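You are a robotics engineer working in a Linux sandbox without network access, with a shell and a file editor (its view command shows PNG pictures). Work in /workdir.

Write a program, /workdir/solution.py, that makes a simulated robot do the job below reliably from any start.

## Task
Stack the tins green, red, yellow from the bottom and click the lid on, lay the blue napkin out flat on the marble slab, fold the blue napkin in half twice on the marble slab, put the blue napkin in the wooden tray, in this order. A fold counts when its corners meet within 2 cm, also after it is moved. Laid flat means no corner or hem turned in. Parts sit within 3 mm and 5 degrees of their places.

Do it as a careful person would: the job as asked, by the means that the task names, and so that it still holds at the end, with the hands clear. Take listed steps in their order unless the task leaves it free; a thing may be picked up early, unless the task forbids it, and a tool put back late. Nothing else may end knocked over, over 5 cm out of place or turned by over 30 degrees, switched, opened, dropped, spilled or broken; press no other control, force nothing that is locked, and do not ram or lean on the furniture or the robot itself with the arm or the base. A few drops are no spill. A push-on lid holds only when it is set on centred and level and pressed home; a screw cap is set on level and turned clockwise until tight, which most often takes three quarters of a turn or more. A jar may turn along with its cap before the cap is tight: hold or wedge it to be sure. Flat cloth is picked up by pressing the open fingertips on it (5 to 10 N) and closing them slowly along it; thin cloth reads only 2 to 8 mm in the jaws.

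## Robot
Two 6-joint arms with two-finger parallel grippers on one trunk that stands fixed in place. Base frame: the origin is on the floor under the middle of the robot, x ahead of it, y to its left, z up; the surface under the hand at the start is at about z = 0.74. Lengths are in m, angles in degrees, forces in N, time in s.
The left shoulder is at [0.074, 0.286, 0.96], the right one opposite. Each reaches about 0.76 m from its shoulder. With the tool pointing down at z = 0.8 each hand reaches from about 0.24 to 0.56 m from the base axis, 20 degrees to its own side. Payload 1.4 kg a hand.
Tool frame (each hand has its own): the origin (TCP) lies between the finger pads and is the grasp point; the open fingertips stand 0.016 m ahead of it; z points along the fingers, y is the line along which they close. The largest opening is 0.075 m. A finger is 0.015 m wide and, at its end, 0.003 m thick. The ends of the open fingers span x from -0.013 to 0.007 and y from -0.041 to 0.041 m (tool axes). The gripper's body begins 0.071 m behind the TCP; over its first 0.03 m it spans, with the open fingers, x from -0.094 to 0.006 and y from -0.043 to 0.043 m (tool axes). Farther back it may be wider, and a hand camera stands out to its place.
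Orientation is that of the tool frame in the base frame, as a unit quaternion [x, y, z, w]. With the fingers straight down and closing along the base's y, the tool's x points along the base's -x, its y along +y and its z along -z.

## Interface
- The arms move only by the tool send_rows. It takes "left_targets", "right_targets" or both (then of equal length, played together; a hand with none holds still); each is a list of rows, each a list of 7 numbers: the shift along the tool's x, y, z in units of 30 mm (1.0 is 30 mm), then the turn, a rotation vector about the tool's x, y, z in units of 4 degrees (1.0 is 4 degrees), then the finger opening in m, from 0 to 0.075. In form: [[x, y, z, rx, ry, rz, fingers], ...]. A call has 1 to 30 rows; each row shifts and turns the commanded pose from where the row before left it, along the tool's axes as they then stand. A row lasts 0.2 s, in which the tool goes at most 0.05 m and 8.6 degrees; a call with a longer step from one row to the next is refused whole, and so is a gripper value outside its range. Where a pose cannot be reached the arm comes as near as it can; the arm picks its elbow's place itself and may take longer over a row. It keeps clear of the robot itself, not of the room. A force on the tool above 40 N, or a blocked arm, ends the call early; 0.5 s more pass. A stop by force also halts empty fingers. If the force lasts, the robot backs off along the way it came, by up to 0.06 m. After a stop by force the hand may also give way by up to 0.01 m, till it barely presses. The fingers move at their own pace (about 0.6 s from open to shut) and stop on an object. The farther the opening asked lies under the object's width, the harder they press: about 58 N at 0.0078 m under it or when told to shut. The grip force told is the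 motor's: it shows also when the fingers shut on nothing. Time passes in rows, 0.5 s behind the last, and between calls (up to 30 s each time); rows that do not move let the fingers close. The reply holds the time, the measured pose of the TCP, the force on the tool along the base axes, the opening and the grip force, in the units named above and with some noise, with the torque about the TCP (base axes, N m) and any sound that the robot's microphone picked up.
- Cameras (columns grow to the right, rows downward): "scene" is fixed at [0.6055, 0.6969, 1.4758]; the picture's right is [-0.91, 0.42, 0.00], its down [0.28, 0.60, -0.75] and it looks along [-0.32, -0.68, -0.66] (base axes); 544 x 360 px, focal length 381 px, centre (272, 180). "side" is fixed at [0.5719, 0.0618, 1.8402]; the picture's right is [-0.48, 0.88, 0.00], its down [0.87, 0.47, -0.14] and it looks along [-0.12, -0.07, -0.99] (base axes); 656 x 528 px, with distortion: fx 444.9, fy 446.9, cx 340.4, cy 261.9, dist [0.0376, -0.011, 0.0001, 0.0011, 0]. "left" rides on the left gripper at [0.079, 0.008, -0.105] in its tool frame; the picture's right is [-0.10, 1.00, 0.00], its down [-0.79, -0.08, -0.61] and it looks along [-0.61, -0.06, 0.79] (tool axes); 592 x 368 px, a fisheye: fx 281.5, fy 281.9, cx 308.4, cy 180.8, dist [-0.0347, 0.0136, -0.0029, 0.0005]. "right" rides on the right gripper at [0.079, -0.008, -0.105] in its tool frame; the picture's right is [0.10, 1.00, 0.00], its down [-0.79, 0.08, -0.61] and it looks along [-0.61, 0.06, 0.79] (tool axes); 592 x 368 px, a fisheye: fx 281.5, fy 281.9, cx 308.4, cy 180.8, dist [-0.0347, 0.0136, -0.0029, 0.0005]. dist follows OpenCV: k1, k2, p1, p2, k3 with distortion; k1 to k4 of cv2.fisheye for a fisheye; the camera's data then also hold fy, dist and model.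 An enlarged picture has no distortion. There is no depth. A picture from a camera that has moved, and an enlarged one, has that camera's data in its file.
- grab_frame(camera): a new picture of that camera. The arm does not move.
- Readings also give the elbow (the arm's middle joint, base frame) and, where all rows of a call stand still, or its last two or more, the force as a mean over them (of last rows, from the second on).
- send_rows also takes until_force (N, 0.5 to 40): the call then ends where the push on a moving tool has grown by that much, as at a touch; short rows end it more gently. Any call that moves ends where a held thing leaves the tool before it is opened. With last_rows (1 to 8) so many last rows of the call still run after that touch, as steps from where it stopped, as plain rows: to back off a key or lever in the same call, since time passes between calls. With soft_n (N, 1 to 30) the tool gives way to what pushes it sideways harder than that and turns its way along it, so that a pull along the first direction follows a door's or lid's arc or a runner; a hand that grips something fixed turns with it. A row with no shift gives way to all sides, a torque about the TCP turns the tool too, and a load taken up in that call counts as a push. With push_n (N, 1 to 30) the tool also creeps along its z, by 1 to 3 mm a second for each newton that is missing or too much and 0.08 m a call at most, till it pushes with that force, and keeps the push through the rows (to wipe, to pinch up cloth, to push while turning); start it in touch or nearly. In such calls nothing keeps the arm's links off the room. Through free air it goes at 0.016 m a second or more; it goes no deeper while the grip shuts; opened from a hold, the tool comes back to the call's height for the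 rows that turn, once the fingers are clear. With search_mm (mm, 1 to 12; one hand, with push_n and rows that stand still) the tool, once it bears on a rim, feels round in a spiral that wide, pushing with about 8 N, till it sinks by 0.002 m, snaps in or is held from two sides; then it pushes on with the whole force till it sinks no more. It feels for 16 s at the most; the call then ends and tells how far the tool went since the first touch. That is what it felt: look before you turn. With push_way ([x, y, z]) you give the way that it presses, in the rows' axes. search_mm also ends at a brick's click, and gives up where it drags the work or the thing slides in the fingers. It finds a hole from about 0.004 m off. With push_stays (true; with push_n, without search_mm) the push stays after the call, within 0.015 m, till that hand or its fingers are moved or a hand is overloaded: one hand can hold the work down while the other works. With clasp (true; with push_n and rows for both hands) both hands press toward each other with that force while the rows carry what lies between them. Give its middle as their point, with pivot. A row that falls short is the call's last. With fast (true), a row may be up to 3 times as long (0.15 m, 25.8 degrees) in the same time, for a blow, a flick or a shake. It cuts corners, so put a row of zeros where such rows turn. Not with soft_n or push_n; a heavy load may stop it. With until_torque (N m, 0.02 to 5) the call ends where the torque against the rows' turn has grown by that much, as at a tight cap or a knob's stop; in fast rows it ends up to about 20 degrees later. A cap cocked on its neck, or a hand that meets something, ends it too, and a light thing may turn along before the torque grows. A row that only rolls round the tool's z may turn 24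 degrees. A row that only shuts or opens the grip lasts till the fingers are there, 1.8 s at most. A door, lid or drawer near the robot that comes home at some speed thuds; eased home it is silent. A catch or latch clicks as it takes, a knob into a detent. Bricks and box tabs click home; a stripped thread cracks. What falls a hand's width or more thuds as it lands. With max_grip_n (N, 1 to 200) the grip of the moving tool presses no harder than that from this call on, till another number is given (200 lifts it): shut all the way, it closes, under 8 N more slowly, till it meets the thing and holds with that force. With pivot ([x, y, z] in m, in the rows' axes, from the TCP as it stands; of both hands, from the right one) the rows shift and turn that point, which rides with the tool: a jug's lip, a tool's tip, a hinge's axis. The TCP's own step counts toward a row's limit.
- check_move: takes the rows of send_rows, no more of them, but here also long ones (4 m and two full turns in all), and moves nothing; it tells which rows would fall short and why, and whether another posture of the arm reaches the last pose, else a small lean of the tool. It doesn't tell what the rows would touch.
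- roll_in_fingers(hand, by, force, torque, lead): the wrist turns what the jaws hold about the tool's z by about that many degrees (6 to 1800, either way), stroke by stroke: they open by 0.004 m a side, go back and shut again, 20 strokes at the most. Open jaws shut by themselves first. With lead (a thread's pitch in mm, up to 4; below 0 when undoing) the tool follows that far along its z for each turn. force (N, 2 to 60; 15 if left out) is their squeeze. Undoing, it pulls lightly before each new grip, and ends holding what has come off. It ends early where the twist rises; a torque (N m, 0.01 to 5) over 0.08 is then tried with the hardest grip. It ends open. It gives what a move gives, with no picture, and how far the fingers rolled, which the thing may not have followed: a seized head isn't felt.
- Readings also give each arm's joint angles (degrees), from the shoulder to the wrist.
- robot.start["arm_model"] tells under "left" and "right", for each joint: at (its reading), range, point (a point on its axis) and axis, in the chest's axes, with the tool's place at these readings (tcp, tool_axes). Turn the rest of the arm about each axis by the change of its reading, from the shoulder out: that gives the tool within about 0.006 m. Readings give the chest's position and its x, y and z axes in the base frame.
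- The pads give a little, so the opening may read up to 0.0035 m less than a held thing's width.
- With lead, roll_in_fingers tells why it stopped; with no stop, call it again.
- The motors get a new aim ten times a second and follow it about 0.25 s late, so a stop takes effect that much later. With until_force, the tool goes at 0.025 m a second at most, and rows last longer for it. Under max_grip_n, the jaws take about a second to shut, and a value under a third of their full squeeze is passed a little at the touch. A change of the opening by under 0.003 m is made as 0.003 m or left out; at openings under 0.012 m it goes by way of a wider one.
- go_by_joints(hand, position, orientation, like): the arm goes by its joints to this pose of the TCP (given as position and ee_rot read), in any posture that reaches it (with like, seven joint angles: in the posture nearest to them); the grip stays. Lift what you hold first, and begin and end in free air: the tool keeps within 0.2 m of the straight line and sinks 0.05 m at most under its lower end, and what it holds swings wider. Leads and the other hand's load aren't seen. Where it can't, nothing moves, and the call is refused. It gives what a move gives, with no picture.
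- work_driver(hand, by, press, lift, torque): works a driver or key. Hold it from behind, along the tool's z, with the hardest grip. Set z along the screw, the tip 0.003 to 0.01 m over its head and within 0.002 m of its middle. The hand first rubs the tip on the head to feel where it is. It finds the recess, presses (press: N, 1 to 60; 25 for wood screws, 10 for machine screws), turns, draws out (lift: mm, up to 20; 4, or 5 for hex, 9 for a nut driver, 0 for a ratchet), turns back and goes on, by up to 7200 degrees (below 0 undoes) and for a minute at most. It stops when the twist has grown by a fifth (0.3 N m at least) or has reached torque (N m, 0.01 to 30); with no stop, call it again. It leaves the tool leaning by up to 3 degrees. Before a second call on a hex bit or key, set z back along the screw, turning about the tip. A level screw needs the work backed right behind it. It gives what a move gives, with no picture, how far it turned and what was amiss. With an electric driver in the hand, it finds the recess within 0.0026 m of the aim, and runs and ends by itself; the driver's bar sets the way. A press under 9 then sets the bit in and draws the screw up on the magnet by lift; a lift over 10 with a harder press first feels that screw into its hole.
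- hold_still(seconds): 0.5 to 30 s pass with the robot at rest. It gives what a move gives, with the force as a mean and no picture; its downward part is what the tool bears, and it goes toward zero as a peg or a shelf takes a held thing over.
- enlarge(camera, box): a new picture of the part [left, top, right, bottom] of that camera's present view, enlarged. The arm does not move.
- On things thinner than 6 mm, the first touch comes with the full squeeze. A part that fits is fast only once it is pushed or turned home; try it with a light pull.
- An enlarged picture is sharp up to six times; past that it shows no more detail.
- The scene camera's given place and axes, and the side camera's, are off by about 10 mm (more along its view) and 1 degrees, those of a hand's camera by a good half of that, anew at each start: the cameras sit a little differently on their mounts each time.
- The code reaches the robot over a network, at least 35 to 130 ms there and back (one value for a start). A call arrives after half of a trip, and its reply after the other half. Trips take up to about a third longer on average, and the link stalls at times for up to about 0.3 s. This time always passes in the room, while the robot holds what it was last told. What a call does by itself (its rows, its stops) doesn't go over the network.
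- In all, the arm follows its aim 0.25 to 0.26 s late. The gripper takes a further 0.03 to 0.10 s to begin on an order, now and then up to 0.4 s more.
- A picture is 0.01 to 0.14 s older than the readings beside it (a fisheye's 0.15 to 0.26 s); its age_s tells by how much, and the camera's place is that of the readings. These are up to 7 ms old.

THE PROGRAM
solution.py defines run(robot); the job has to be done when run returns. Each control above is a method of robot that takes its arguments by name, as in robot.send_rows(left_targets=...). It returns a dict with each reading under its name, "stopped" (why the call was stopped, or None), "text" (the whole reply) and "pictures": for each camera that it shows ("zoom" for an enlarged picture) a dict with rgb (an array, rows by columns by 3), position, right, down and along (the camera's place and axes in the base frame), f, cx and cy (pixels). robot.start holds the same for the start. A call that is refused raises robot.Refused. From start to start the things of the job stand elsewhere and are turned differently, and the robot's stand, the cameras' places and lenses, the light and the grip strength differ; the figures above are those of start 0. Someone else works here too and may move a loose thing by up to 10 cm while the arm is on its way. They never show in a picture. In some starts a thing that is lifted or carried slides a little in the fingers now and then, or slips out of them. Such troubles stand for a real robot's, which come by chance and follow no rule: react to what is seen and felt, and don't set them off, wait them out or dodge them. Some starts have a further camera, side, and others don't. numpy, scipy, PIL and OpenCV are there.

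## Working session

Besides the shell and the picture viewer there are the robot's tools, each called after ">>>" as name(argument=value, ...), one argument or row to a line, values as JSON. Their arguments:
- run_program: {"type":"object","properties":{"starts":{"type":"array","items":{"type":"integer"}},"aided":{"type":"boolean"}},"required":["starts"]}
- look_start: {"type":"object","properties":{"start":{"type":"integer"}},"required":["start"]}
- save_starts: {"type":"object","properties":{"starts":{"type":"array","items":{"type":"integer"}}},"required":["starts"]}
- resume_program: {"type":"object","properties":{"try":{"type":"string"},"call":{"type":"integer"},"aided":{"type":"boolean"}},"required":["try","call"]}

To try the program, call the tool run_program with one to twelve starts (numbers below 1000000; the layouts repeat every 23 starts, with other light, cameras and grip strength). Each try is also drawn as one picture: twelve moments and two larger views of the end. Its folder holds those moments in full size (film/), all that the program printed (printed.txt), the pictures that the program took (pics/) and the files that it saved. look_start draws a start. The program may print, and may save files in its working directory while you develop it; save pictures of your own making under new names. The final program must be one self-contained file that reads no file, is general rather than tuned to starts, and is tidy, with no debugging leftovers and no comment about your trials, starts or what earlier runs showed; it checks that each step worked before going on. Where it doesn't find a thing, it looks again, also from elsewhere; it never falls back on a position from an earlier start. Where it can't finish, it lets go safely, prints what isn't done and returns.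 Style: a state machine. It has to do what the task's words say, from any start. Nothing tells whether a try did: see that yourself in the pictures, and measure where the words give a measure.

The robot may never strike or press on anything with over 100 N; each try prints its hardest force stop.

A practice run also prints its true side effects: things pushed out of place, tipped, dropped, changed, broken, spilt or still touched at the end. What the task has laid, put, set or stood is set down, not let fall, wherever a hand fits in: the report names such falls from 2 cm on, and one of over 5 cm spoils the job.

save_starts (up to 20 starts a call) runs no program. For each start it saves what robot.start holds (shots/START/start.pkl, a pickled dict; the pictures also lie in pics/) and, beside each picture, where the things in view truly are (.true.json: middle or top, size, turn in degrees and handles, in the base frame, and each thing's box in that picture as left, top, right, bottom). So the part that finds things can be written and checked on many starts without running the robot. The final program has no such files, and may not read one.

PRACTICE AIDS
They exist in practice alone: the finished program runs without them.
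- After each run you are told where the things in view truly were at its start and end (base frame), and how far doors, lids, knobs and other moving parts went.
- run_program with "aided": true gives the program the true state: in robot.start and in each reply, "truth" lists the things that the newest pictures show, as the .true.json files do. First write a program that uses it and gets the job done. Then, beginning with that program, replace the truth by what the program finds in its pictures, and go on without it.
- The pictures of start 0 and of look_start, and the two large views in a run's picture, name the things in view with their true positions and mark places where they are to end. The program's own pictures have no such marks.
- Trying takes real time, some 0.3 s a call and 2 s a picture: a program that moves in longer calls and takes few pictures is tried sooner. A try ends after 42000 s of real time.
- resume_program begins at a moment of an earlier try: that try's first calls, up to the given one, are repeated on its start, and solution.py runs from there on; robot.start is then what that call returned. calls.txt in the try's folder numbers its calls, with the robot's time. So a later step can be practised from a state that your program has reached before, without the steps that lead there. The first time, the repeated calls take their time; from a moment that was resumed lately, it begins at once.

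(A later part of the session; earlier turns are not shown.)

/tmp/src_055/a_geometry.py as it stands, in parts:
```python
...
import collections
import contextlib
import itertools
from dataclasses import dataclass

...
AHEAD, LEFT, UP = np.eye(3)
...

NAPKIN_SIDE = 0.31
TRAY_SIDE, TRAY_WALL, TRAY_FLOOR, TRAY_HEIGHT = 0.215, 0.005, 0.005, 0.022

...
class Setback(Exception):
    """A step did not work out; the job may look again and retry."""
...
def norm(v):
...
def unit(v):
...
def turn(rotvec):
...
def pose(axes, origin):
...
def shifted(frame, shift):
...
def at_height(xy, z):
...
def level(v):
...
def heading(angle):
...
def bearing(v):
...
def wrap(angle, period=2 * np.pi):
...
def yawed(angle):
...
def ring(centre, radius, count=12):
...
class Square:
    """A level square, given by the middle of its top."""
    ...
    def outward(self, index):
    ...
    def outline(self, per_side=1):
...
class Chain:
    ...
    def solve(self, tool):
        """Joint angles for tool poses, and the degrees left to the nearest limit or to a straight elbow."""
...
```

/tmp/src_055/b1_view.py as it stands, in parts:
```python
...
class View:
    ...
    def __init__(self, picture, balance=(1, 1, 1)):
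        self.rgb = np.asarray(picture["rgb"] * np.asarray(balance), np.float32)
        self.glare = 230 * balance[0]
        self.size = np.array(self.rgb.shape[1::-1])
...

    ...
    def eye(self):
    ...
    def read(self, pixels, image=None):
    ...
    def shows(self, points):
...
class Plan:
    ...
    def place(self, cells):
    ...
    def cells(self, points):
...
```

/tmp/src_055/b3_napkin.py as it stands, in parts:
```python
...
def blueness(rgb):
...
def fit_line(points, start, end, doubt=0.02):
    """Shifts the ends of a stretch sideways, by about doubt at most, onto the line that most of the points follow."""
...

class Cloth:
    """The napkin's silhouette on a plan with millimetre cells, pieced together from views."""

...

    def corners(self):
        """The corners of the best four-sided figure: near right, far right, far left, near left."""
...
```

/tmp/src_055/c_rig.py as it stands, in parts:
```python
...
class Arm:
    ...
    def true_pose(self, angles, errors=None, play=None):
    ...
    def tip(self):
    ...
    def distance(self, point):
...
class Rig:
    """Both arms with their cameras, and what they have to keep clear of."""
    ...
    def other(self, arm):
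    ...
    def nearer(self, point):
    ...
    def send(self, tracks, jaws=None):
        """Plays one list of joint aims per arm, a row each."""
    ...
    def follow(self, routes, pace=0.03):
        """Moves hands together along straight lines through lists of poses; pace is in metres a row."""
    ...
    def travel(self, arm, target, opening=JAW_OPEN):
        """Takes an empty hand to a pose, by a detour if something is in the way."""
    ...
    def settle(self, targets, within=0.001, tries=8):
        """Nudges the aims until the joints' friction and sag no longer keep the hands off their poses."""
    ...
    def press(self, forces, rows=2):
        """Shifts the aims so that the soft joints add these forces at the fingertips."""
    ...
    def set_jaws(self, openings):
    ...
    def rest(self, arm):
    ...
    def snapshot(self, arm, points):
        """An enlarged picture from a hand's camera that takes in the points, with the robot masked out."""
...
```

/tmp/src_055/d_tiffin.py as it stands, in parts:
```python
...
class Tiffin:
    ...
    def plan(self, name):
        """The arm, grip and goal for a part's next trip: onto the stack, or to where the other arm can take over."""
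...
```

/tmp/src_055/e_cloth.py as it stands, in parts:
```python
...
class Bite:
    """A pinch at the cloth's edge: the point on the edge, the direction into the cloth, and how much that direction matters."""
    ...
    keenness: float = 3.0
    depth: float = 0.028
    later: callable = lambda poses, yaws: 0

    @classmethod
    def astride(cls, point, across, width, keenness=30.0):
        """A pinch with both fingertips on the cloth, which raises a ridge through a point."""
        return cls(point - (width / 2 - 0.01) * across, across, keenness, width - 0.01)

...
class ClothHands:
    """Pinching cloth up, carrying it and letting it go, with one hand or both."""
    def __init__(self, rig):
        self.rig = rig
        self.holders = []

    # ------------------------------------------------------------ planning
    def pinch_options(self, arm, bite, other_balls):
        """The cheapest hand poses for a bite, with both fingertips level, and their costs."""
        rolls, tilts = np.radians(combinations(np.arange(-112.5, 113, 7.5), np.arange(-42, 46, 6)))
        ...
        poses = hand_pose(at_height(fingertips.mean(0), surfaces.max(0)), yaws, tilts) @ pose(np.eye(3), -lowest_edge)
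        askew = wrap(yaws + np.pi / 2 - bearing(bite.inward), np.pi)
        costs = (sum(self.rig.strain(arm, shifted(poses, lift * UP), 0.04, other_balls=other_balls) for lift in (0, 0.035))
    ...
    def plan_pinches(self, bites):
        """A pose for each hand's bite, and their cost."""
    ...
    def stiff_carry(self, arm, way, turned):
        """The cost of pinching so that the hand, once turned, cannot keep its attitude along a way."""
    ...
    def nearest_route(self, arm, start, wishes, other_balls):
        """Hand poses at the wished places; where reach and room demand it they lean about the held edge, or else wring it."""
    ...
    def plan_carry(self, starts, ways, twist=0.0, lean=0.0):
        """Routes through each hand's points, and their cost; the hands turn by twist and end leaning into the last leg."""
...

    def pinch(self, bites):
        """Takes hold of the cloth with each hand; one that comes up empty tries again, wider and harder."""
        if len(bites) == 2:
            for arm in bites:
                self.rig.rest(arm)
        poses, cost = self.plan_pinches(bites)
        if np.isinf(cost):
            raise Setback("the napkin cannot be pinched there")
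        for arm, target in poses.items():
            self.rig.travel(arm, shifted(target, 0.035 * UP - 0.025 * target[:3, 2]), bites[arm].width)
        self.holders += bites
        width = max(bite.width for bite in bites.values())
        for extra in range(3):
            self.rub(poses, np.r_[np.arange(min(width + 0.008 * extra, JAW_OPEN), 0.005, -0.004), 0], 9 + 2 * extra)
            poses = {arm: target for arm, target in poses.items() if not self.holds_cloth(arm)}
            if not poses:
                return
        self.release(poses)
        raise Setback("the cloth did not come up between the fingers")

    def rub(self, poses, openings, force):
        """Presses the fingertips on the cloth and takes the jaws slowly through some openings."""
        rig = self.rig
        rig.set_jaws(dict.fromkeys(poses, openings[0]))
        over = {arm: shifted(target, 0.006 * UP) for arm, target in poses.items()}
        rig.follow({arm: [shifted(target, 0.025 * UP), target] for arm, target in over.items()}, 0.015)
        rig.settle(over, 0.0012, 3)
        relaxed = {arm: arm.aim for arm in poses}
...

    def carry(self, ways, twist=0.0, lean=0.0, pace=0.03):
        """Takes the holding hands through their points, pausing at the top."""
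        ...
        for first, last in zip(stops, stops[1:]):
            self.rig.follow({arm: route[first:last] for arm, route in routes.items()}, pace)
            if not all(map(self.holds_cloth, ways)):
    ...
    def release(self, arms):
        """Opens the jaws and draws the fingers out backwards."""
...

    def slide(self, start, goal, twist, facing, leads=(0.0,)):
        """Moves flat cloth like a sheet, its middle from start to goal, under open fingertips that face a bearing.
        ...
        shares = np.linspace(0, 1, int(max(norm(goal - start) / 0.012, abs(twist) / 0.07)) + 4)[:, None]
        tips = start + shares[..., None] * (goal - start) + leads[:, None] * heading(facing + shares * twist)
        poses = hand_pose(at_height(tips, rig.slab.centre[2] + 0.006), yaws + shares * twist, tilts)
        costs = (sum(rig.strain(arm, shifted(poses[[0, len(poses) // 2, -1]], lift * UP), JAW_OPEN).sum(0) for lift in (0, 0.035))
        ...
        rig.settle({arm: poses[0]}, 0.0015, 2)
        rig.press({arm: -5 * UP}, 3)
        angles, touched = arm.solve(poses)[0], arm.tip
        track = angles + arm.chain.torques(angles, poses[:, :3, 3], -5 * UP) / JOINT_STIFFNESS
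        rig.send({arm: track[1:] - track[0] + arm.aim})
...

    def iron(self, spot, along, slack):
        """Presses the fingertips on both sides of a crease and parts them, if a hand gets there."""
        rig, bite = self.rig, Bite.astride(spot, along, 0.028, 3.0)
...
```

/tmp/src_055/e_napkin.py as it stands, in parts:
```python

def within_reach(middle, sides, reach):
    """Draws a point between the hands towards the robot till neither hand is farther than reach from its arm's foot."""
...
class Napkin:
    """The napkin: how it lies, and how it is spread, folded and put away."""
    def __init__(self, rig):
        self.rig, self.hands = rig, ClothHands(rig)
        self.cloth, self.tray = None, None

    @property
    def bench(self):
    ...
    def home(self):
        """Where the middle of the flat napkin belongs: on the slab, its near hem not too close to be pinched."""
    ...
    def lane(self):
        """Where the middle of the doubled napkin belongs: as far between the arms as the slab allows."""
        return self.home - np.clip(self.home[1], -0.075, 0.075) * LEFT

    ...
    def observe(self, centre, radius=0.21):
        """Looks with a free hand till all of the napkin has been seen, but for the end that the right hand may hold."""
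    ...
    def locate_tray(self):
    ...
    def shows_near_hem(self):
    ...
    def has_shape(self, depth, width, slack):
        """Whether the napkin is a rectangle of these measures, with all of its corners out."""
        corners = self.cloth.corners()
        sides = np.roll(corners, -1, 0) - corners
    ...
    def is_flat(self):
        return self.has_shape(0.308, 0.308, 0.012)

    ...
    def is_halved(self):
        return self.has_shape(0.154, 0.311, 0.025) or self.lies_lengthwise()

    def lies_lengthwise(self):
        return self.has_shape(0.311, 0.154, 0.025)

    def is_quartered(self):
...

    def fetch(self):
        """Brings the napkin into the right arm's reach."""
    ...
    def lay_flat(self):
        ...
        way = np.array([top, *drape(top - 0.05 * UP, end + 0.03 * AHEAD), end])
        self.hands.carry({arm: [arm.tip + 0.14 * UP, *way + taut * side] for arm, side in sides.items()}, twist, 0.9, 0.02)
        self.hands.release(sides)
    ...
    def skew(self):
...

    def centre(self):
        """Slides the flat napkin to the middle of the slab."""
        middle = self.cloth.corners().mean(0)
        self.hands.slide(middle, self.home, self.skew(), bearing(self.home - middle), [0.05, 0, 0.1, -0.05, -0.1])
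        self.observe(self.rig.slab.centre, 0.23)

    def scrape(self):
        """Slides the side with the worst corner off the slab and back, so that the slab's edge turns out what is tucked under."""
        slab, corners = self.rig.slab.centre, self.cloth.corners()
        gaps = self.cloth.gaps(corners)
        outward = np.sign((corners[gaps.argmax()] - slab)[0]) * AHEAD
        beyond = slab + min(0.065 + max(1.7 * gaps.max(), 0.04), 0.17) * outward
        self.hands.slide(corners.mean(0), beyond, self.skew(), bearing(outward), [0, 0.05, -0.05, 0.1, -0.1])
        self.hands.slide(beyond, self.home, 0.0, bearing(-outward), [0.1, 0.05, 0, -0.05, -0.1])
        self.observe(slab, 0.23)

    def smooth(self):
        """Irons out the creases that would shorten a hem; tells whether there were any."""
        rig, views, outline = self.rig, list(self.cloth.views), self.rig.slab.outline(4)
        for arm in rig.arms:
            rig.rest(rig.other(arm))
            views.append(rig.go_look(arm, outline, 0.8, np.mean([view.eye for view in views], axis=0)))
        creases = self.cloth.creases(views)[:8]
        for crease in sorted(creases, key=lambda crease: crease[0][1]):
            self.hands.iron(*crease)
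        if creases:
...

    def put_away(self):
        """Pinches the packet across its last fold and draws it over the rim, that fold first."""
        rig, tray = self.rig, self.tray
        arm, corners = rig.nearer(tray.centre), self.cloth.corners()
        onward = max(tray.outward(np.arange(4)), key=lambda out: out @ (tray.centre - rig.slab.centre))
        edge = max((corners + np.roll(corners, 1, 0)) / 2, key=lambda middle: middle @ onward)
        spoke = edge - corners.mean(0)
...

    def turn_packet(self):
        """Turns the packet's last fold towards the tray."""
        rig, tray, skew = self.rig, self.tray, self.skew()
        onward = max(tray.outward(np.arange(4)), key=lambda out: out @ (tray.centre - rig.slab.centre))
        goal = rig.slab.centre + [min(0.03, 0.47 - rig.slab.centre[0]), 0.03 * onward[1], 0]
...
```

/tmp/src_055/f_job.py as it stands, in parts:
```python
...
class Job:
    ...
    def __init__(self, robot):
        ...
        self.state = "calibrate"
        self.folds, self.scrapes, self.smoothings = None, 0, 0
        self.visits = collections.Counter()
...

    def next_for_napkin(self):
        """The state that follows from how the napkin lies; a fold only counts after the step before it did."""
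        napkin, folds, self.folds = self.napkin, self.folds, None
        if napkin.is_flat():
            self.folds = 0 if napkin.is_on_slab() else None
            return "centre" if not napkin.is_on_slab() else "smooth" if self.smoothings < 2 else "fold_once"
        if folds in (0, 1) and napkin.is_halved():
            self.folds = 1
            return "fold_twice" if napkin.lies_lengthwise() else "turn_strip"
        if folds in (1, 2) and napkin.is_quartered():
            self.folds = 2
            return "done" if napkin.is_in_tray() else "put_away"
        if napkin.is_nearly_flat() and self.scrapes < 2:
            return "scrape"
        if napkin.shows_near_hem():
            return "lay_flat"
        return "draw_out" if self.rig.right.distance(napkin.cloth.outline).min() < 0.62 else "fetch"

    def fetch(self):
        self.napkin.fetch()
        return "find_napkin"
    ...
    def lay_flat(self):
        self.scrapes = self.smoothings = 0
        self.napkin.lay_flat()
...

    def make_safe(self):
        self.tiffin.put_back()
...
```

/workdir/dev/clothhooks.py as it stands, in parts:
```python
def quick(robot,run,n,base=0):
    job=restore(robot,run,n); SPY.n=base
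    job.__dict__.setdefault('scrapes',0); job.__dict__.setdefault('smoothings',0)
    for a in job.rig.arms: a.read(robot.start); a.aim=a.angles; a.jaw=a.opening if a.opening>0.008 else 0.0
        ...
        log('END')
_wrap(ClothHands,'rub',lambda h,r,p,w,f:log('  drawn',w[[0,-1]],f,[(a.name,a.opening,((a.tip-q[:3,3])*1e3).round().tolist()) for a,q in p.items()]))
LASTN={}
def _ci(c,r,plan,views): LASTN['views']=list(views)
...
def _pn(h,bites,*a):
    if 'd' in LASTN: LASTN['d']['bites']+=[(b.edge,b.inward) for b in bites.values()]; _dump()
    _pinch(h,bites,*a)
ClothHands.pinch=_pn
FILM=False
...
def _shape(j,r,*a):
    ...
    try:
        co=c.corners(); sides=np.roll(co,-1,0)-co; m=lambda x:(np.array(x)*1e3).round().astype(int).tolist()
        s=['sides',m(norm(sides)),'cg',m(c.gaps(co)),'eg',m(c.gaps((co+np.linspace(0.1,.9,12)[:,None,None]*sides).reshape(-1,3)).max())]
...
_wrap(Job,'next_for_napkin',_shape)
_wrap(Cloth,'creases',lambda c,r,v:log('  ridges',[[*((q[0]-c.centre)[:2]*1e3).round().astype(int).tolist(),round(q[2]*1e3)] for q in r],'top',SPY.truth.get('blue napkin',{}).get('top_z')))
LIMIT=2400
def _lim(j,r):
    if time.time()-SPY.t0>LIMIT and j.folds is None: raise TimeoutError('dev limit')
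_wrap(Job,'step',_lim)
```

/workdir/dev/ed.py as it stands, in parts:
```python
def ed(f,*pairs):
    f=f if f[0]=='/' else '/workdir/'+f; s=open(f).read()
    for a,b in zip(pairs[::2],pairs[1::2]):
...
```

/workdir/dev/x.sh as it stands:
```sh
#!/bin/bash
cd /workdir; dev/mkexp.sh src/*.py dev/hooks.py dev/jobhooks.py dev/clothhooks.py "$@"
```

```bash
cd /workdir && python3 - <<'EOF'
import sys,re; sys.path.insert(0,'dev')
from ed import ed
def cut(f,a,b,new=''):
    f='/workdir/'+f; s=open(f).read(); i=s.index(a); j=s.index(b,i) if b else len(s); open(f,'w').write(s[:i]+new+s[j:])
open('dev/ed.py','a').write('''
def cut(f,a,b,new=''):
    f='/workdir/'+f; s=open(f).read(); i=s.index(a); j=s.index(b,i) if b else len(s); open(f,'w').write(s[:i]+new+s[j:])
''')
# ---- perception
ed('src/b1_view.py',"self.glare = 230 * balance[0]","self.glare = 240 * balance[0]")
cut('src/b3_napkin.py',"    def corners(self):",None,'''    @functools.cached_property
    def corners(self):
        """The corners of the best four-sided figure: near right, far right, far left, near left."""
        box = self.plan.place(cv2.boxPoints(cv2.minAreaRect(self.plan.cells(self.outline).astype(np.float32))))
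        box = at_height(box[np.argsort(bearing(box - box.mean(0)))], self.centre[2])
        lines = []
        for start, end in zip(box, np.roll(box, -1, 0)):
            inward = np.cross(UP, unit(end - start))
            points = self.outline[(self.inward @ inward > 0.8) & ((self.outline - start) @ inward < 0.05)]
            lines.append(np.cross(*at_height(fit_line(points, start, end), 1.0)))
        crossings = np.cross(np.roll(lines, 1, 0), lines)
        crossings = at_height(crossings / crossings[:, 2:], self.centre[2])
        return np.array([self.sharpen(*corner) for corner in zip(crossings, legs_of(crossings))])

    def sharpen(self, corner, legs):
        """Moves a corner to where the stretches of the outline next to it would meet."""
        for _ in range(2):
            places = ((self.outline - corner) @ np.linalg.pinv(legs)).T
            beside = (np.abs(places) < 0.015) & (np.abs(places[::-1] - 0.025) < 0.011)
            corner = corner + (np.array([np.median(np.r_[off[near], 0]) for off, near in zip(places, beside)]) + 0.0007) @ legs
        return corner

    def gaps(self, points):
        """How far points lie from the outline."""
        return cdist(points[:, :2], self.outline[:, :2]).min(1)


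class Swatch:
    """The look of the napkin at one of its corners, by which that corner is found again."""

    def __init__(self, views, corner, legs):
        self.tints = self.sample(views, corner, legs, -15, 48)

    @staticmethod
    def sample(views, corner, legs, first, last):
        """The tints on a millimetre grid along a corner's legs."""
        points = corner + np.dstack(np.meshgrid(*[np.arange(first, last) / 1000] * 2)) @ legs
        tints = np.select([view.shows(points) for view in views], [blueness(view.sample(points)) for view in views])
        return cv2.GaussianBlur(np.clip(tints, -0.18, 0.3).astype(np.float32), (0, 0), 1.5)

    def find(self, views, guess, legs, reach, margin):
        """The corner's place within reach (mm) of a guess, and how well it fits; margin (mm) is the bare ground round it."""
        area = self.sample(views, guess, legs, -margin - reach, 48 + reach)
        fits = cv2.matchTemplate(area, self.tints[15 - margin:, 15 - margin:], cv2.TM_CCOEFF_NORMED)
        _, fit, _, cell = cv2.minMaxLoc(fits)
        return guess + (np.array(cell) - reach) / 1000 @ legs, fit
''')
ed('src/b3_napkin.py','''class Cloth:
''','''def legs_of(corners):
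    """For each corner of a four-sided figure, the directions of its sides: lengthwise, then across."""
    return unit(corners[[[1, 3], [0, 2], [3, 1], [2, 0]]] - corners[:, None])


class Cloth:
''')
ed('src/a_geometry.py',"import contextlib\n","import contextlib\nimport functools\n")
# ---- hands
ed('src/e_cloth.py',"    depth: float = 0.028\n","    depth: float = 0.028\n    dip: float = np.radians(3)\n","keenness, width - 0.01)","keenness, width - 0.01, 0.0)",
'''with both fingertips level, and their costs."""''','''the outer fingertip a little the lower, and their costs."""''',
'''        askew = wrap(yaws''','''        poses[:, :3, :3] = turn(bite.dip * np.cross(bite.inward, UP)) @ poses[:, :3, :3]
        askew = wrap(yaws''')
cut('src/e_cloth.py',"    def pinch(self, bites):","    def carry(",'''    def pinch(self, bites):
        """Presses each hand's fingertips on the cloth and shuts them slowly; after a miss they press harder."""
        rig = self.rig
        if len(bites) == 2:
            for arm in bites:
                rig.rest(arm)
        poses, cost = self.plan_pinches(bites)
        if np.isinf(cost):
            raise Setback("the napkin cannot be pinched there")
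        for arm, target in poses.items():
            rig.travel(arm, shifted(target, 0.035 * UP - 0.025 * target[:3, 2]), bites[arm].width)
        over = {arm: shifted(target, 0.007 * UP) for arm, target in poses.items()}
        rig.follow({arm: [shifted(target, 0.025 * UP), target] for arm, target in over.items()}, 0.015)
        rig.settle(over, 0.0012, 3)
        self.holders += bites
        rig.press({arm: -(9 + 2 * (self.misses % 3)) * UP for arm in bites}, 3)
        openings = np.r_[np.arange(max(bite.width for bite in bites.values()), 0.005, -0.004), 0]
        try:
            rig.send({arm: [arm.aim] * len(openings) for arm in bites}, dict.fromkeys(bites, openings))
        except Setback:
            rig.set_jaws(dict.fromkeys(bites, 0.0))
        self.misses = 0 if all(map(self.holds_cloth, bites)) else self.misses + 1
        if self.misses:
            self.release(bites)
            raise Setback("the cloth did not come up between the fingers")

''')
ed('src/e_cloth.py',"        self.holders = []\n","        self.holders, self.misses = [], 0\n",
'''            self.rig.follow({arm: route[first:last] for arm, route in routes.items()}, pace)''','''            self.rig.follow({arm: route[first:last] for arm, route in routes.items()}, pace)''',
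'''    def slide(self''','''    def release_ahead(self, arms, onward):
        """Opens the jaws with the rear fingers standing still, so that a hem that was turned over unrolls, and lifts them."""
        rig, openings, tracks = self.rig, np.linspace(0, 0.048, 4)[1:], {}
        self.holders = []
        for arm in arms:
            aimed = arm.true_pose(arm.aim)
            tracks[arm] = arm.solve(shifted(aimed, openings[:, None] / 2 * aimed[:3, 1] * np.sign(aimed[:3, 1] @ onward)))[0]
        rig.send(tracks, dict.fromkeys(arms, openings))
        rig.follow({arm: self.nearest_route(arm, arm.pose, shifted(arm.pose, np.outer([0.02, 0.045], UP)), None)[0] for arm in arms})

    def slide(self''',
'''        tips = start + shares[..., None] * (goal - start) + leads[:, None] * heading(facing + shares * twist)
''','''        chords = shares * np.sinc(shares * twist / 2 / np.pi) / np.sinc(twist / 2 / np.pi)
        middles = start + chords[..., None] * (yawed((shares - 1) * twist / 2) @ (goal - start))
        tips = middles + leads[:, None] * heading(facing + shares * twist)
''',"rig.press({arm: -5 * UP}, 3)","rig.press({arm: -6 * UP}, 3)","poses[:, :3, 3], -5 * UP)","poses[:, :3, 3], -6 * UP)")
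cut('src/e_cloth.py',"\n    def iron(",None)
# ---- napkin
s=open('src/e_napkin.py').read().replace("cloth.corners()","cloth.corners"); open('src/e_napkin.py','w').write(s)
ed('src/e_napkin.py',"        self.cloth, self.tray = None, None\n","        self.cloth, self.tray = None, None\n        self.swatches, self.crease = [], None\n",
"return self.has_shape(0.308, 0.308, 0.012)","return self.has_shape(0.307, 0.307, 0.011) and self.cloth.share > 0.995",
'''        return self.has_shape(0.154, 0.311, 0.025) or self.lies_lengthwise()

    def lies_lengthwise(self):
        return self.has_shape(0.311, 0.154, 0.025)
''','''        return self.has_shape(0.154, 0.311, 0.025) or self.has_shape(0.311, 0.154, 0.025)

    def lies_lengthwise(self):
        return abs(self.turn_to(-self.rig.slab.outward(1))) < 0.5

    def lies_ready(self, place):
        """Whether the napkin lies on the slab and near enough to a place to be folded."""
        ahead, aside, _ = self.cloth.corners.mean(0) - place
        return self.is_on_slab() and -0.012 < ahead < 0.025 and abs(aside) < 0.025 and abs(self.skew()) < 0.13
''',"np.clip(self.home[1], -0.075, 0.075)","np.clip(self.home[1], -0.07, 0.07)")
cut('src/e_napkin.py',"    def centre(self):","    def scrape(",'''    def centre(self, place):
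        """Slides the napkin to a place and squares it."""
        middle = self.cloth.corners.mean(0)
        self.hands.slide(middle, place, self.skew(), bearing(place - middle), [0.02, 0, 0.05, -0.05])
        self.observe(place, 0.23)

''')
cut('src/e_napkin.py',"    def smooth(self):","    def put_away(",'''    def plan_fold(self, insets, drag):
        """Cost, bites and ways to take the near hem over to the far one, which is first dragged that much nearer."""
        rig, hands, corners = self.rig, self.hands, self.cloth.corners
        near, far, legs = corners[[3, 0]], corners[[2, 1]], legs_of(corners)[:, 1]
        inward, onward = np.cross(legs[:2], UP)
        far = far - (0.017 + drag) * onward
        arch = np.array([[-0.218, 0.075 + min(drag, 0.065)], [-0.148, 0.105], *FOLD_DESCENT]) @ [onward, UP]
        bites, ways = {}, {}
        for arm, start, end, leg in zip(rig.arms, near, far, np.array([-1, 1]) * insets):
            bites[arm] = Bite(start + leg * legs[0], inward, 20.0)
            ways[arm] = np.array([bites[arm].middle + 0.035 * UP, *end + leg * legs[1] + arch, end + leg * legs[1] + 0.015 * UP])
            bites[arm].later = hands.stiff_carry(arm, ways[arm][[2, -1]], np.eye(3))
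        poses, cost = hands.plan_pinches(bites)
        return cost + 5 * hands.plan_carry(poses, ways)[1] + 30 * drag, bites, ways, far

    def fold(self, insets, drags):
        """Lays the near hem on the far one, which is sighted on the way; returns the far left and right corners.

        A pinched hem takes a set, so the hands do not linger.
        """
        rig, hands, cloth = self.rig, self.hands, self.cloth
        legs = legs_of(cloth.corners)[[2, 1]]
        swatches = [Swatch(cloth.views, *corner) for corner in zip(cloth.corners[[2, 1]] + 0.002 * UP, legs)]
        _, bites, ways, far = min((self.plan_fold(insets, drag) for drag in drags), key=lambda plan: plan[0])
        hands.pinch(bites)
        span = norm(level(rig.left.tip - rig.right.tip))
        hands.carry({arm: way[:3] for arm, way in ways.items()}, pace=0.05)
        views = [rig.snapshot(arm, ring(corner + 0.02 * leg.sum(0), 0.11)) for arm, corner, leg in zip(rig.arms, far, legs)]
        found, fits = map(np.array, zip(*(swatch.find([view, *views], corner + 0.002 * UP, leg, 45, 15)
                                          for swatch, view, corner, leg in zip(swatches, views, far, legs))))
        if fits.max() > 0.6:
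            far = far + level(found - far)[np.where(fits > 0.6, [0, 1], fits.argmax())]
        along = unit(far[0] - far[1])
        onward = np.cross(along, UP)
        way = far.mean(0) + (insets[1] - insets[0]) / 2 * along + FOLD_DESCENT @ [onward, UP]
        ways = {rig.left: way + span / 2 * along, rig.right: way - span / 2 * along}
        hands.carry(ways, pace=0.04)
        rig.settle({arm: arm.true_pose(arm.aim) for arm in ways}, 0.002, 1)
        hands.release_ahead(ways, onward)
        self.crease = -onward
        self.observe(far.mean(0) - 0.07 * onward, 0.06 + span / 2)
        return far

    def miss(self, swatch, corner, legs):
        """How far the corner of the top layer that a swatch shows lies from a corner beneath it."""
        found, fit = swatch.find(self.cloth.views, corner + 0.005 * UP, legs, 16, 0)
        return norm(level(found - corner)) if fit > 0.5 else np.inf

    def fold_once(self):
        """Doubles the napkin; returns by how much its corners miss each other."""
        corners = self.cloth.corners
        self.swatches = [Swatch(self.cloth.views, *corner) for corner in zip(corners, legs_of(corners))]
        left, right = self.fold([0.036, 0.036], [0.0, 0.05, 0.09])
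        legs = legs_of(self.cloth.corners)
        return max(self.miss(self.swatches[3], left, legs[2]), self.miss(self.swatches[0], right, legs[1]))

    def fold_twice(self):
        """Doubles the strip, whose open side is on the left; returns by how much the top corner misses the others."""
        left, _ = self.fold([0.028, 0.018], [0.0, 0.05])
        return self.miss(self.swatches[2], left, legs_of(self.cloth.corners)[2, ::-1])

    # ------------------------------------------------------------ turning and putting away

    def turn_to(self, direction):
        """The turn that makes the last fold face a direction."""
        sides = np.roll(self.cloth.corners, -1, 0) - self.cloth.corners
        sides = sides - np.roll(sides, 2, 0)
        facings = unit(np.cross(sides[norm(sides) > 0.7 * norm(sides).max()], UP))
        self.crease = facings[np.argmax(facings @ self.crease)]
        return wrap(bearing(direction) - bearing(self.crease))

    def swivel(self, goal, twist, handle):
        """Turns the napkin by drawing a spot near its edge round the point about which it turns by itself."""
        middle, spoke = self.cloth.corners.mean(0), 0.085 * unit(handle)
        start = goal + spoke - yawed(twist) @ spoke
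        if norm(start - middle) > 0.025:
            self.hands.slide(middle, start, 0.0, bearing(start - middle), [0.02, 0, 0.04, -0.04])
            middle = start
        self.hands.slide(middle, goal, twist, bearing(handle), norm(handle) * np.array([1, 0.6, 0]))
        self.crease = yawed(twist) @ self.crease
        self.observe(goal, 0.1 + norm(handle))

    def turn_strip(self):
        """Turns the doubled napkin lengthwise, its fold to the right, so that both hands can fold it again."""
        twist = self.turn_to(-self.rig.slab.outward(1))
        goal = self.home - 0.07 * LEFT if twist > 1 else self.lane
        self.swivel(goal, twist, 0.115 * np.cross(self.crease, UP))

    @property
    def trayward(self):
        return max(self.tray.outward(np.arange(4)), key=lambda out: out @ (self.tray.centre - self.rig.slab.centre))

    def faces_tray(self):
        return abs(self.turn_to(self.trayward)) < 0.5

    def turn_packet(self):
        """Turns the packet's last fold towards the tray."""
        slab, twist = self.rig.slab.centre, self.turn_to(self.trayward)
        self.swivel(slab + [min(0.03, 0.47 - slab[0]), 0.04 * self.trayward[1], 0], twist, 0.042 * self.crease)

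''')
cut('src/e_napkin.py',"\n    def turn_packet(self):\n        \"\"\"Turns the packet's last fold towards the tray.\"\"\"\n        rig, tray",None)
ed('src/e_napkin.py','''        arm, corners = rig.nearer(tray.centre), self.cloth.corners
        onward = max(tray.outward(np.arange(4)), key=lambda out: out @ (tray.centre - rig.slab.centre))
''','''        arm, corners, onward = rig.nearer(tray.centre), self.cloth.corners, self.trayward
''','''def within_reach(''','''# The way of a hem down onto the one beneath: how far beyond that, and how high.
FOLD_DESCENT = np.array([[-0.09, 0.075], [-0.042, 0.032], [-0.029, 0.013]])


def within_reach(''',"twist, 0.9, 0.02)","twist, 0.9, 0.04)")
cut('src/f_job.py',"    def next_for_napkin(self):","    def fetch(",'''    def next_for_napkin(self):
        """The state that follows from how the napkin lies; a fold only counts while the napkin keeps its shape."""
        napkin = self.napkin
        if self.folds == 2 and napkin.is_quartered():
            napkin.locate_tray()
            return "done" if napkin.is_in_tray() else "put_away" if napkin.faces_tray() else "turn_packet"
        if self.folds == 1 and napkin.is_halved():
            if not napkin.lies_lengthwise():
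                return "turn_strip"
            return "fold_twice" if napkin.lies_ready(napkin.lane) else "centre"
        self.folds = 0
        if napkin.is_flat():
            return "fold_once" if napkin.lies_ready(napkin.home) else "centre"
        if napkin.is_nearly_flat() and self.scrapes < 3:
            return "scrape"
        if napkin.shows_near_hem():
            return "lay_flat"
        return "draw_out" if self.rig.right.distance(napkin.cloth.outline).min() < 0.62 else "fetch"

''')
cut('src/f_job.py',"    def centre(self):","    def make_safe(",'''    def centre(self):
        self.napkin.centre(self.napkin.lane if self.folds else self.napkin.home)
        return self.next_for_napkin()

    def fold_once(self):
        self.folds = 1 if self.napkin.fold_once() <= FOLD_TOLERANCE else 0
        return self.next_for_napkin()

    def turn_strip(self):
        self.napkin.turn_strip()
        return self.next_for_napkin()

    def fold_twice(self):
        self.folds = 2 if self.napkin.fold_twice() <= FOLD_TOLERANCE else 0
        return self.next_for_napkin()

    def turn_packet(self):
        self.napkin.turn_packet()
        return self.next_for_napkin()

    def put_away(self):
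        self.napkin.put_away()
        return self.next_for_napkin()

''')
ed('src/f_job.py',"self.folds, self.scrapes, self.smoothings = None, 0, 0","self.folds, self.scrapes = 0, 0","self.scrapes = self.smoothings = 0","self.scrapes = 0")
ed('src/a_geometry.py',"NAPKIN_SIDE = 0.31\n","NAPKIN_SIDE, FOLD_TOLERANCE = 0.31, 0.013\n")
# ---- hooks
cut('dev/clothhooks.py',"_wrap(ClothHands,'rub'","LASTN={}")
cut('dev/clothhooks.py',"_wrap(Cloth,'creases'","LIMIT=2400",'''def _sw(s,r,views,guess,legs,reach,margin):
    e=''
    if 'blue napkin' in SPY.truth: c=truec(JOB[0].rig); d=c-r[0]; e=mm(d[norm(d)<0.06])
    log('  swatch','top' if not margin else 'low','shift',mm(r[0]-guess)[:2],'fit',round(r[1],2),'true-found',e)
_wrap(Swatch,'find',_sw)
JOB=[None]
_step=Job.step
def _st(j): JOB[0]=j; _step(j)
Job.step=_st
''')
ed('dev/clothhooks.py',"c.corners()","c.corners","j.folds is None","not j.folds","    _pinch(h,bites,*a)\n","    try: _pinch(h,bites,*a)\n    finally: log('  drawn',[(a.name,round(a.opening*1e3,1),mm(a.tip-b.middle),desc(a.pose)) for a,b in bites.items()])\n")
ed('dev/jobhooks.py',"job.__dict__.setdefault('smoothings',0)","job.folds=job.folds or 0; job.napkin.hands.misses=0; JOB[0]=job")
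EOF
cat > exp/common.py <<'EOF'
mm=lambda x:(np.array(x)*1e3).round().astype(int).tolist()
def runno(): return int(os.getcwd().split('/runs/')[1][:3])
def truec(rig):
    sl=rig.slab; return sl.centre+(np.array(tru('blue napkin')['own_corners'])-SPY.truth['marble slab']['top'])@yawed(sl.yaw).T
def spread4(tag=''):
    if 'blue napkin' not in SPY.truth: return
    c=np.array(tru('blue napkin')['own_corners']); d=cdist(c,c)[np.triu_indices(4,1)]; log('SPREAD',tag,mm(d[d<0.15]),mm(c-[0,0,0.75]),'top',mm(tru('blue napkin')['top_z']-0.75))
MOMENTS={}
def moment(run,ck,call=None):
    for l in open(f'/workdir/runs/{run}/calls.txt'):
        if l.split()[0]==str(call or ck): MOMENTS[float(l.split()[1])]=(run,ck,call or ck)
def auto(f):
    global run
    def run(robot):
        k=min(MOMENTS,key=lambda k:abs(k-robot.start['time'])); job=quick(robot,*MOMENTS[k]); log('FROM',MOMENTS[k])
        try: f(job,job.rig,job.napkin)
        except Exception: log(traceback.format_exc())
        log('END')
_ra=ClothHands.release_ahead
def _ra2(h,ways,onward):
    if 'blue napkin' in SPY.truth: c=truec(h.rig); log('  landed',[(mm(a.tip-w[-1]),a.pose[:3,2].round(2).tolist(),mm((c-a.tip)[norm(c-a.tip)<0.08])) for a,w in ways.items()])
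    _ra(h,ways,onward)
    for a,w in ways.items(): h.rig.snapshot(a,ring(w[-1],0.08))
ClothHands.release_ahead=_ra2
STOP=()
def main(job):
    while job.state!='done' and job.visits[job.state]<12 and job.state not in STOP:
        s=job.state; job.visits[s]+=1; job.step()
        if s in('fold_once','turn_strip','fold_twice','turn_packet','put_away'):
            fixed('scene',job.napkin.cloth.centre,0.14 if s in('fold_once','turn_strip') else 0.1,s); spread4(s)
            if not job.folds and job.state!='find_napkin' and ONCE: break
ONCE=True
def onward(job,rig,n): job.state='find_napkin'; main(job)
moment('054_start15',286)
EOF
cat > exp/g.py <<'EOF'
FOLD_TOLERANCE=np.inf
auto(onward)
EOF
cat dev/dry2.py; dev/x.sh exp/common.py exp/g.py && python3 -c "import solution"
```

```text
from dry import *
ClothHands.plan_carry=ClothHands.plan_carry.__closure__[0].cell_contents
def desc(p): return f"{np.degrees(bearing(-level(p[:3, 0]))):.0f}/{np.degrees(np.arcsin(-p[2,0])):.0f}/{np.degrees(np.arcsin(p[2,1])):.0f}"
_c=ClothHands.carry; _s=ClothHands.slide
def carry(h,ways,twist=0,lean=0,pace=0.03):
    r,c=h.plan_carry({a:a.pose for a in ways},ways,twist,lean)
    print(f'c{c:.1f}',end=' ')
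    if 'v' in sys.argv[1]:
        for a in r: print(a.name[0],*[desc(p) for p in [a.pose,*r[a][::-4][::-1]]],end=' ')
    _c(h,ways,twist,lean,pace)
def slide(h,*a):
    _s(h,*a); arm=min(h.rig.arms,key=lambda a:a.tip[2]); print('slid',arm.name[0],desc(arm.pose),end=' ')
ClothHands.carry=carry; ClothHands.slide=slide
for s in map(int,sys.argv[2:]):
    rig,T=fake(s); n=Napkin(rig); print(s,rig.slab.centre[:2].round(2),end=' ')
    if '1' in sys.argv[1]: setc(n,n.home,rect(.31,.31)); do('f1',n.fold_once,rect(0.155,0.31))
    if '2' in sys.argv[1]: setc(n,n.home-0.04*AHEAD,rect(.155,.31)); do('t',n.turn_strip,rect(0.31,0.155)); do('f2',n.fold_twice,rect(0.155,0.155))
    n.tray=Square(at_height(T.get('wooden tray',dict(centre=rig.slab.centre+[0.15,0.32,0]))['centre'],0.762),0.05,TRAY_SIDE)
    if '3' in sys.argv[1]: setc(n,n.lane-0.02*AHEAD,rect(.155,.155)); do('t',n.turn_packet,rect(0.155,0.155)); do('put',n.put_away,rect(0.155,0.155))
    print(flush=True)Traceback (most recent call last):
  File "<stdin>", line 313, in <module>
  File "/workdir/dev/ed.py", line 4, in ed
    assert s.count(a)==1,(s.count(a),a)
           ^^^^^^^^^^^^^
AssertionError: (0, "job.__dict__.setdefault('smoothings',0)")
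```

```bash
cd /workdir && sed -i "s/job.__dict__.setdefault('smoothings',0)/job.folds=job.folds or 0; job.napkin.hands.misses=0; JOB[0]=job/" dev/*hooks.py && cat dev/dry.py
```

```text
import sys,time; sys.path.insert(0,'/workdir/dev')
from lib import *
import lib
def send(s,tracks,jaws=None):
    for a,t in tracks.items():
        P=a.chain.forward(np.array([a.aim,*t])); w,an=gap(P[:-1],P[1:])
        if w.max()>0.049 or an.max()>8.5: print('STEP',w.max().round(3),an.max().round(1),end=' ')
        a.aim=a.angles=t[-1]; a.jaw=np.ravel((jaws or {}).get(a,a.jaw))[-1]; a.opening=max(a.jaw,0.002)
Rig.send=send
class PV:
    glare=225
    def __init__(s,poly): s.poly=np.array(poly)
    def shows(s,p): return np.ones(p.shape[:-1],bool)
    def sample(s,p):
        m=np.ones(p.shape[:-1],bool)
        for a,b in zip(s.poly,np.roll(s.poly,-1,0)): m&=(p-a)@np.cross(UP,b-a)>0
        st=(((p@yawed(bearing(s.poly[-1]-s.poly[-2])))[...,:2]%0.0344)<0.008).any(-1)
        return np.where((m&~st)[...,None],np.float32([50,80,130]),np.where(m[...,None],np.float32([150,150,150]),np.float32([175,130,70])))
def setc(n,c,poly):
    pl=Plan(c,0.33,0.001); pl.points=n.rig.on_surface(pl.points); n.cloth=Cloth(pl,[PV(c+level(poly))])
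def rect(a,b): return np.array([[-a,-b],[a,-b],[a,b],[-a,b]])/2
SH=[None]
Napkin.observe=lambda n,c,r=0: setc(n,c,SH[0])
Napkin.drift=lambda n,a,c,e: np.zeros(3)
for name in ('plan_carry',):
    def w(f): 
        def g(*a,**k): r=f(*a,**k); print(f'c{r[1]:.1f}',end=' '); return r
        return g
    setattr(ClothHands,name,w(getattr(ClothHands,name)))
_p=ClothHands.pinch
def pinch(h,b): print(f'p{h.plan_pinches(b)[1]:.1f}',end=' '); _p(h,b)
ClothHands.pinch=pinch
def do(name,f,shape):
    SH[0]=shape; t=time.time(); print('|',name,end=' ')
    try: f()
    except Setback as e: print('SETBACK',e,end=' ')
if __name__=='__main__':
  for s in map(int,sys.argv[1:]):
    rig,T=fake(s); n=Napkin(rig); print(s,rig.slab.centre[:2].round(2),end=' ')
    setc(n,at_height(T['blue napkin']['centre'],0.74),rect(0.16,0.11))
    do('draw',n.draw_out,[[0,-0.25],[0.07,0.03],[0.0,0.11],[-0.07,0.03]])
    do('stretch',n.stretch,[[0.1,-0.22],[0.1,0.14],[0.025,0.21],[-0.153,-0.042]])
    do('flat',n.lay_flat,rect(0.31,0.31)); print(n.is_flat(),end='')
    for sg in (1,-1):
        setc(n,rig.slab.centre,sg*np.array([[-.155,-.155],[.155,-.155],[.155,.1],[.1,.155],[-.155,.155]])); do('scr',n.scrape,rect(0.31,0.31))
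    setc(n,n.home,rect(.31,.31)); do('f1',n.fold_once,rect(0.155,0.31)); do('f2',n.fold_twice,rect(0.155,0.155)); n.tray=Square(at_height(T.get('wooden tray',dict(centre=rig.slab.centre+[0.15,0.32,0]))['centre'],0.762),0.05,TRAY_SIDE); do('put',n.put_away,rect(0.155,0.155)); print(flush=True)
```

```bash
cd /workdir/dev && sed -i '/^for s in map/,$d' dry2.py && cat >> dry2.py <<'EOF'
Rig.snapshot=lambda *a:None; Swatch.find=lambda s,v,g,*a:(g,0.9)
_r=ClothHands.release_ahead
def ra(h,w,o): print('x',[round(a.tip[0],2).item() for a in w],[desc(a.pose) for a in w],end=' '); _r(h,w,o)
ClothHands.release_ahead=ra
for s in map(int,sys.argv[2:]):
    rig,T=fake(s); n=Napkin(rig); print(s,rig.slab.centre[:2].round(2),end=' '); n.crease=-AHEAD; n.miss=lambda *a:0; n.swatches=[0]*4
    if '1' in sys.argv[1]: setc(n,n.home,rect(.31,.31)); do('f1',n.fold_once,rect(0.155,0.31))
    if '2' in sys.argv[1]: setc(n,n.home+0.04*AHEAD,rect(.155,.31)); do('t',n.turn_strip,rect(0.31,0.155)); setc(n,n.lane,rect(.31,.151)); do('f2',n.fold_twice,rect(0.155,0.155))
    n.tray=Square(at_height(T.get('wooden tray',dict(centre=rig.slab.centre+[0.15,0.32,0]))['centre'],0.762),0.05,TRAY_SIDE)
    if '3' in sys.argv[1]: n.crease=-AHEAD; setc(n,n.lane+0.06*AHEAD,rect(.155,.155)); do('t',n.turn_packet,rect(0.155,0.155)); do('put',n.put_away,rect(0.155,0.155))
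    print(flush=True)
EOF
(python3 dry2.py 123 0 1 4 5 7 9 > /tmp/a & python3 dry2.py 123 10 11 13 16 17 18 > /tmp/b; wait); cat /tmp/a /tmp/b
```

```text
0 [ 0.46 -0.06] | f1 p1.4 c0.7 c0.5 x [0.48, 0.48] ['-82/-0/0', '90/16/1'] | t slid r 17/30/-0 slid l -0/20/0 | f2 p7.0 c2.1 c1.0 x [0.57, 0.57] ['-74/29/13', '72/44/2'] | t slid r 39/20/0 slid r -72/0/-0 | put p0.1 c0.3 
1 [ 0.41 -0.01] | f1 p0.8 c0.8 c0.4 x [0.47, 0.47] ['-89/-9/1', '88/31/2'] | t slid r 18/20/-0 slid l 0/-10/0 | f2 p2.9 c2.0 c0.6 x [0.52, 0.52] ['-81/27/12', '88/38/2'] | t slid r 26/10/-0 SETBACK the right arm cannot follow its way | put p0.0 c0.2 
4 [0.36 0.14] | f1 p2.5 c1.3 c0.5 x [0.49, 0.49] ['-90/1/1', '90/25/0'] | t slid l 18/-0/0 slid l 0/-10/0 | f2 p3.7 c1.5 c0.5 x [0.49, 0.49] ['-81/37/-1', '82/35/1'] | t slid l 5/-10/0 slid l -87/-10/-0 | put p0.0 c0.3 
5 [0.41 0.19] | f1 p1.0 c0.8 c0.5 x [0.52, 0.52] ['90/23/-0', '82/34/1'] | t slid l 19/-0/0 slid l 0/-10/0 | f2 p1.7 c1.3 c0.7 x [0.52, 0.52] ['-82/31/-1', '75/43/1'] | t slid l -13/-0/0 slid l -87/-0/-0 | put p0.1 c0.4 
7 [0.46 0.29] | f1 p3.0 c0.7 c0.5 x [0.48, 0.48] ['89/32/1', '74/37/1'] | t slid l 18/10/0 slid l 0/-0/0 | f2 p4.3 c1.0 c0.9 x [0.52, 0.52] ['-90/40/0', '83/32/-11'] | t slid l -11/-0/-0 slid l -87/0/-0 | put p0.6 c0.3 
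9 [ 0.36 -0.06] | f1 p3.5 c1.3 c0.4 x [0.4, 0.4] ['-89/-7/2', '89/31/1'] | t slid r 17/10/-0 slid l 0/-10/0 | f2 p17.5 c2.0 c0.6 x [0.44, 0.44] ['-127/31/-1', '87/41/2'] | t slid r 38/-0/0 slid r -72/-10/-0 | put p0.0 c0.3 
10 [0.41 0.29] | f1 p0.5 c0.7 c0.4 x [0.43, 0.43] ['90/16/1', '89/33/1'] | t slid l 19/-0/0 slid l 0/-10/0 | f2 p2.5 c0.8 c0.5 x [0.47, 0.47] ['-91/33/1', '82/37/0'] | t slid l -13/-0/-0 slid l -87/-0/-0 | put p0.3 c0.4 
11 [0.36 0.24] | f1 p3.2 c1.2 c0.5 x [0.49, 0.49] ['-89/-13/1', '81/38/1'] | t slid l 18/-0/0 slid l 0/-10/0 | f2 p3.5 c1.3 c0.6 x [0.49, 0.49] ['89/-18/-1', '81/38/1'] | t slid l -11/-10/0 slid l -87/-10/-0 | put p0.1 c0.3 
13 [0.46 0.04] | f1 p0.2 c0.7 c0.6 x [0.52, 0.52] ['-90/-4/0', '89/19/1'] | t slid l 3/20/0 slid l -0/-0/0 | f2 p1.3 c1.3 c0.7 x [0.52, 0.52] ['-87/38/-2', '88/29/2'] | t slid r 2/20/-0 slid r 48/30/-0 | put p0.0 c0.3 
16 [ 0.51 -0.01] | f1 p2.8 c0.7 c0.6 x [0.53, 0.53] ['75/14/1', '89/15/1'] | t slid r 18/30/-0 slid l 15/30/0 | f2 p5.1 c1.3 c0.8 x [0.57, 0.57] ['-66/29/-2', '79/42/3'] | t slid r 17/30/-0 slid r -72/-10/-0 | put p6.0 c0.9 
17 [ 0.51 -0.11] | f1 p4.7 c0.9 c1.0 x [0.57, 0.57] ['-84/3/26', '-90/-3/-1'] | t slid r 18/30/0 SETBACK the napkin cannot be slid there | f2 p8.5 c1.3 c2.6 x [0.57, 0.57] ['-44/28/-13', '80/36/2'] | t slid r 33/20/0 slid r -72/0/-0 | put p6.1 c0.8 
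18 [0.36 0.04] | f1 p2.8 c1.2 c0.5 x [0.49, 0.49] ['-89/-9/2', '81/29/1'] | t slid l 18/10/0 slid l 0/-10/0 | f2 p3.7 c1.8 c0.6 x [0.49, 0.49] ['-81/29/-1', '81/38/1'] | t slid r -13/-0/-0 slid r -57/-10/-0 | put p0.0 c0.2 
```

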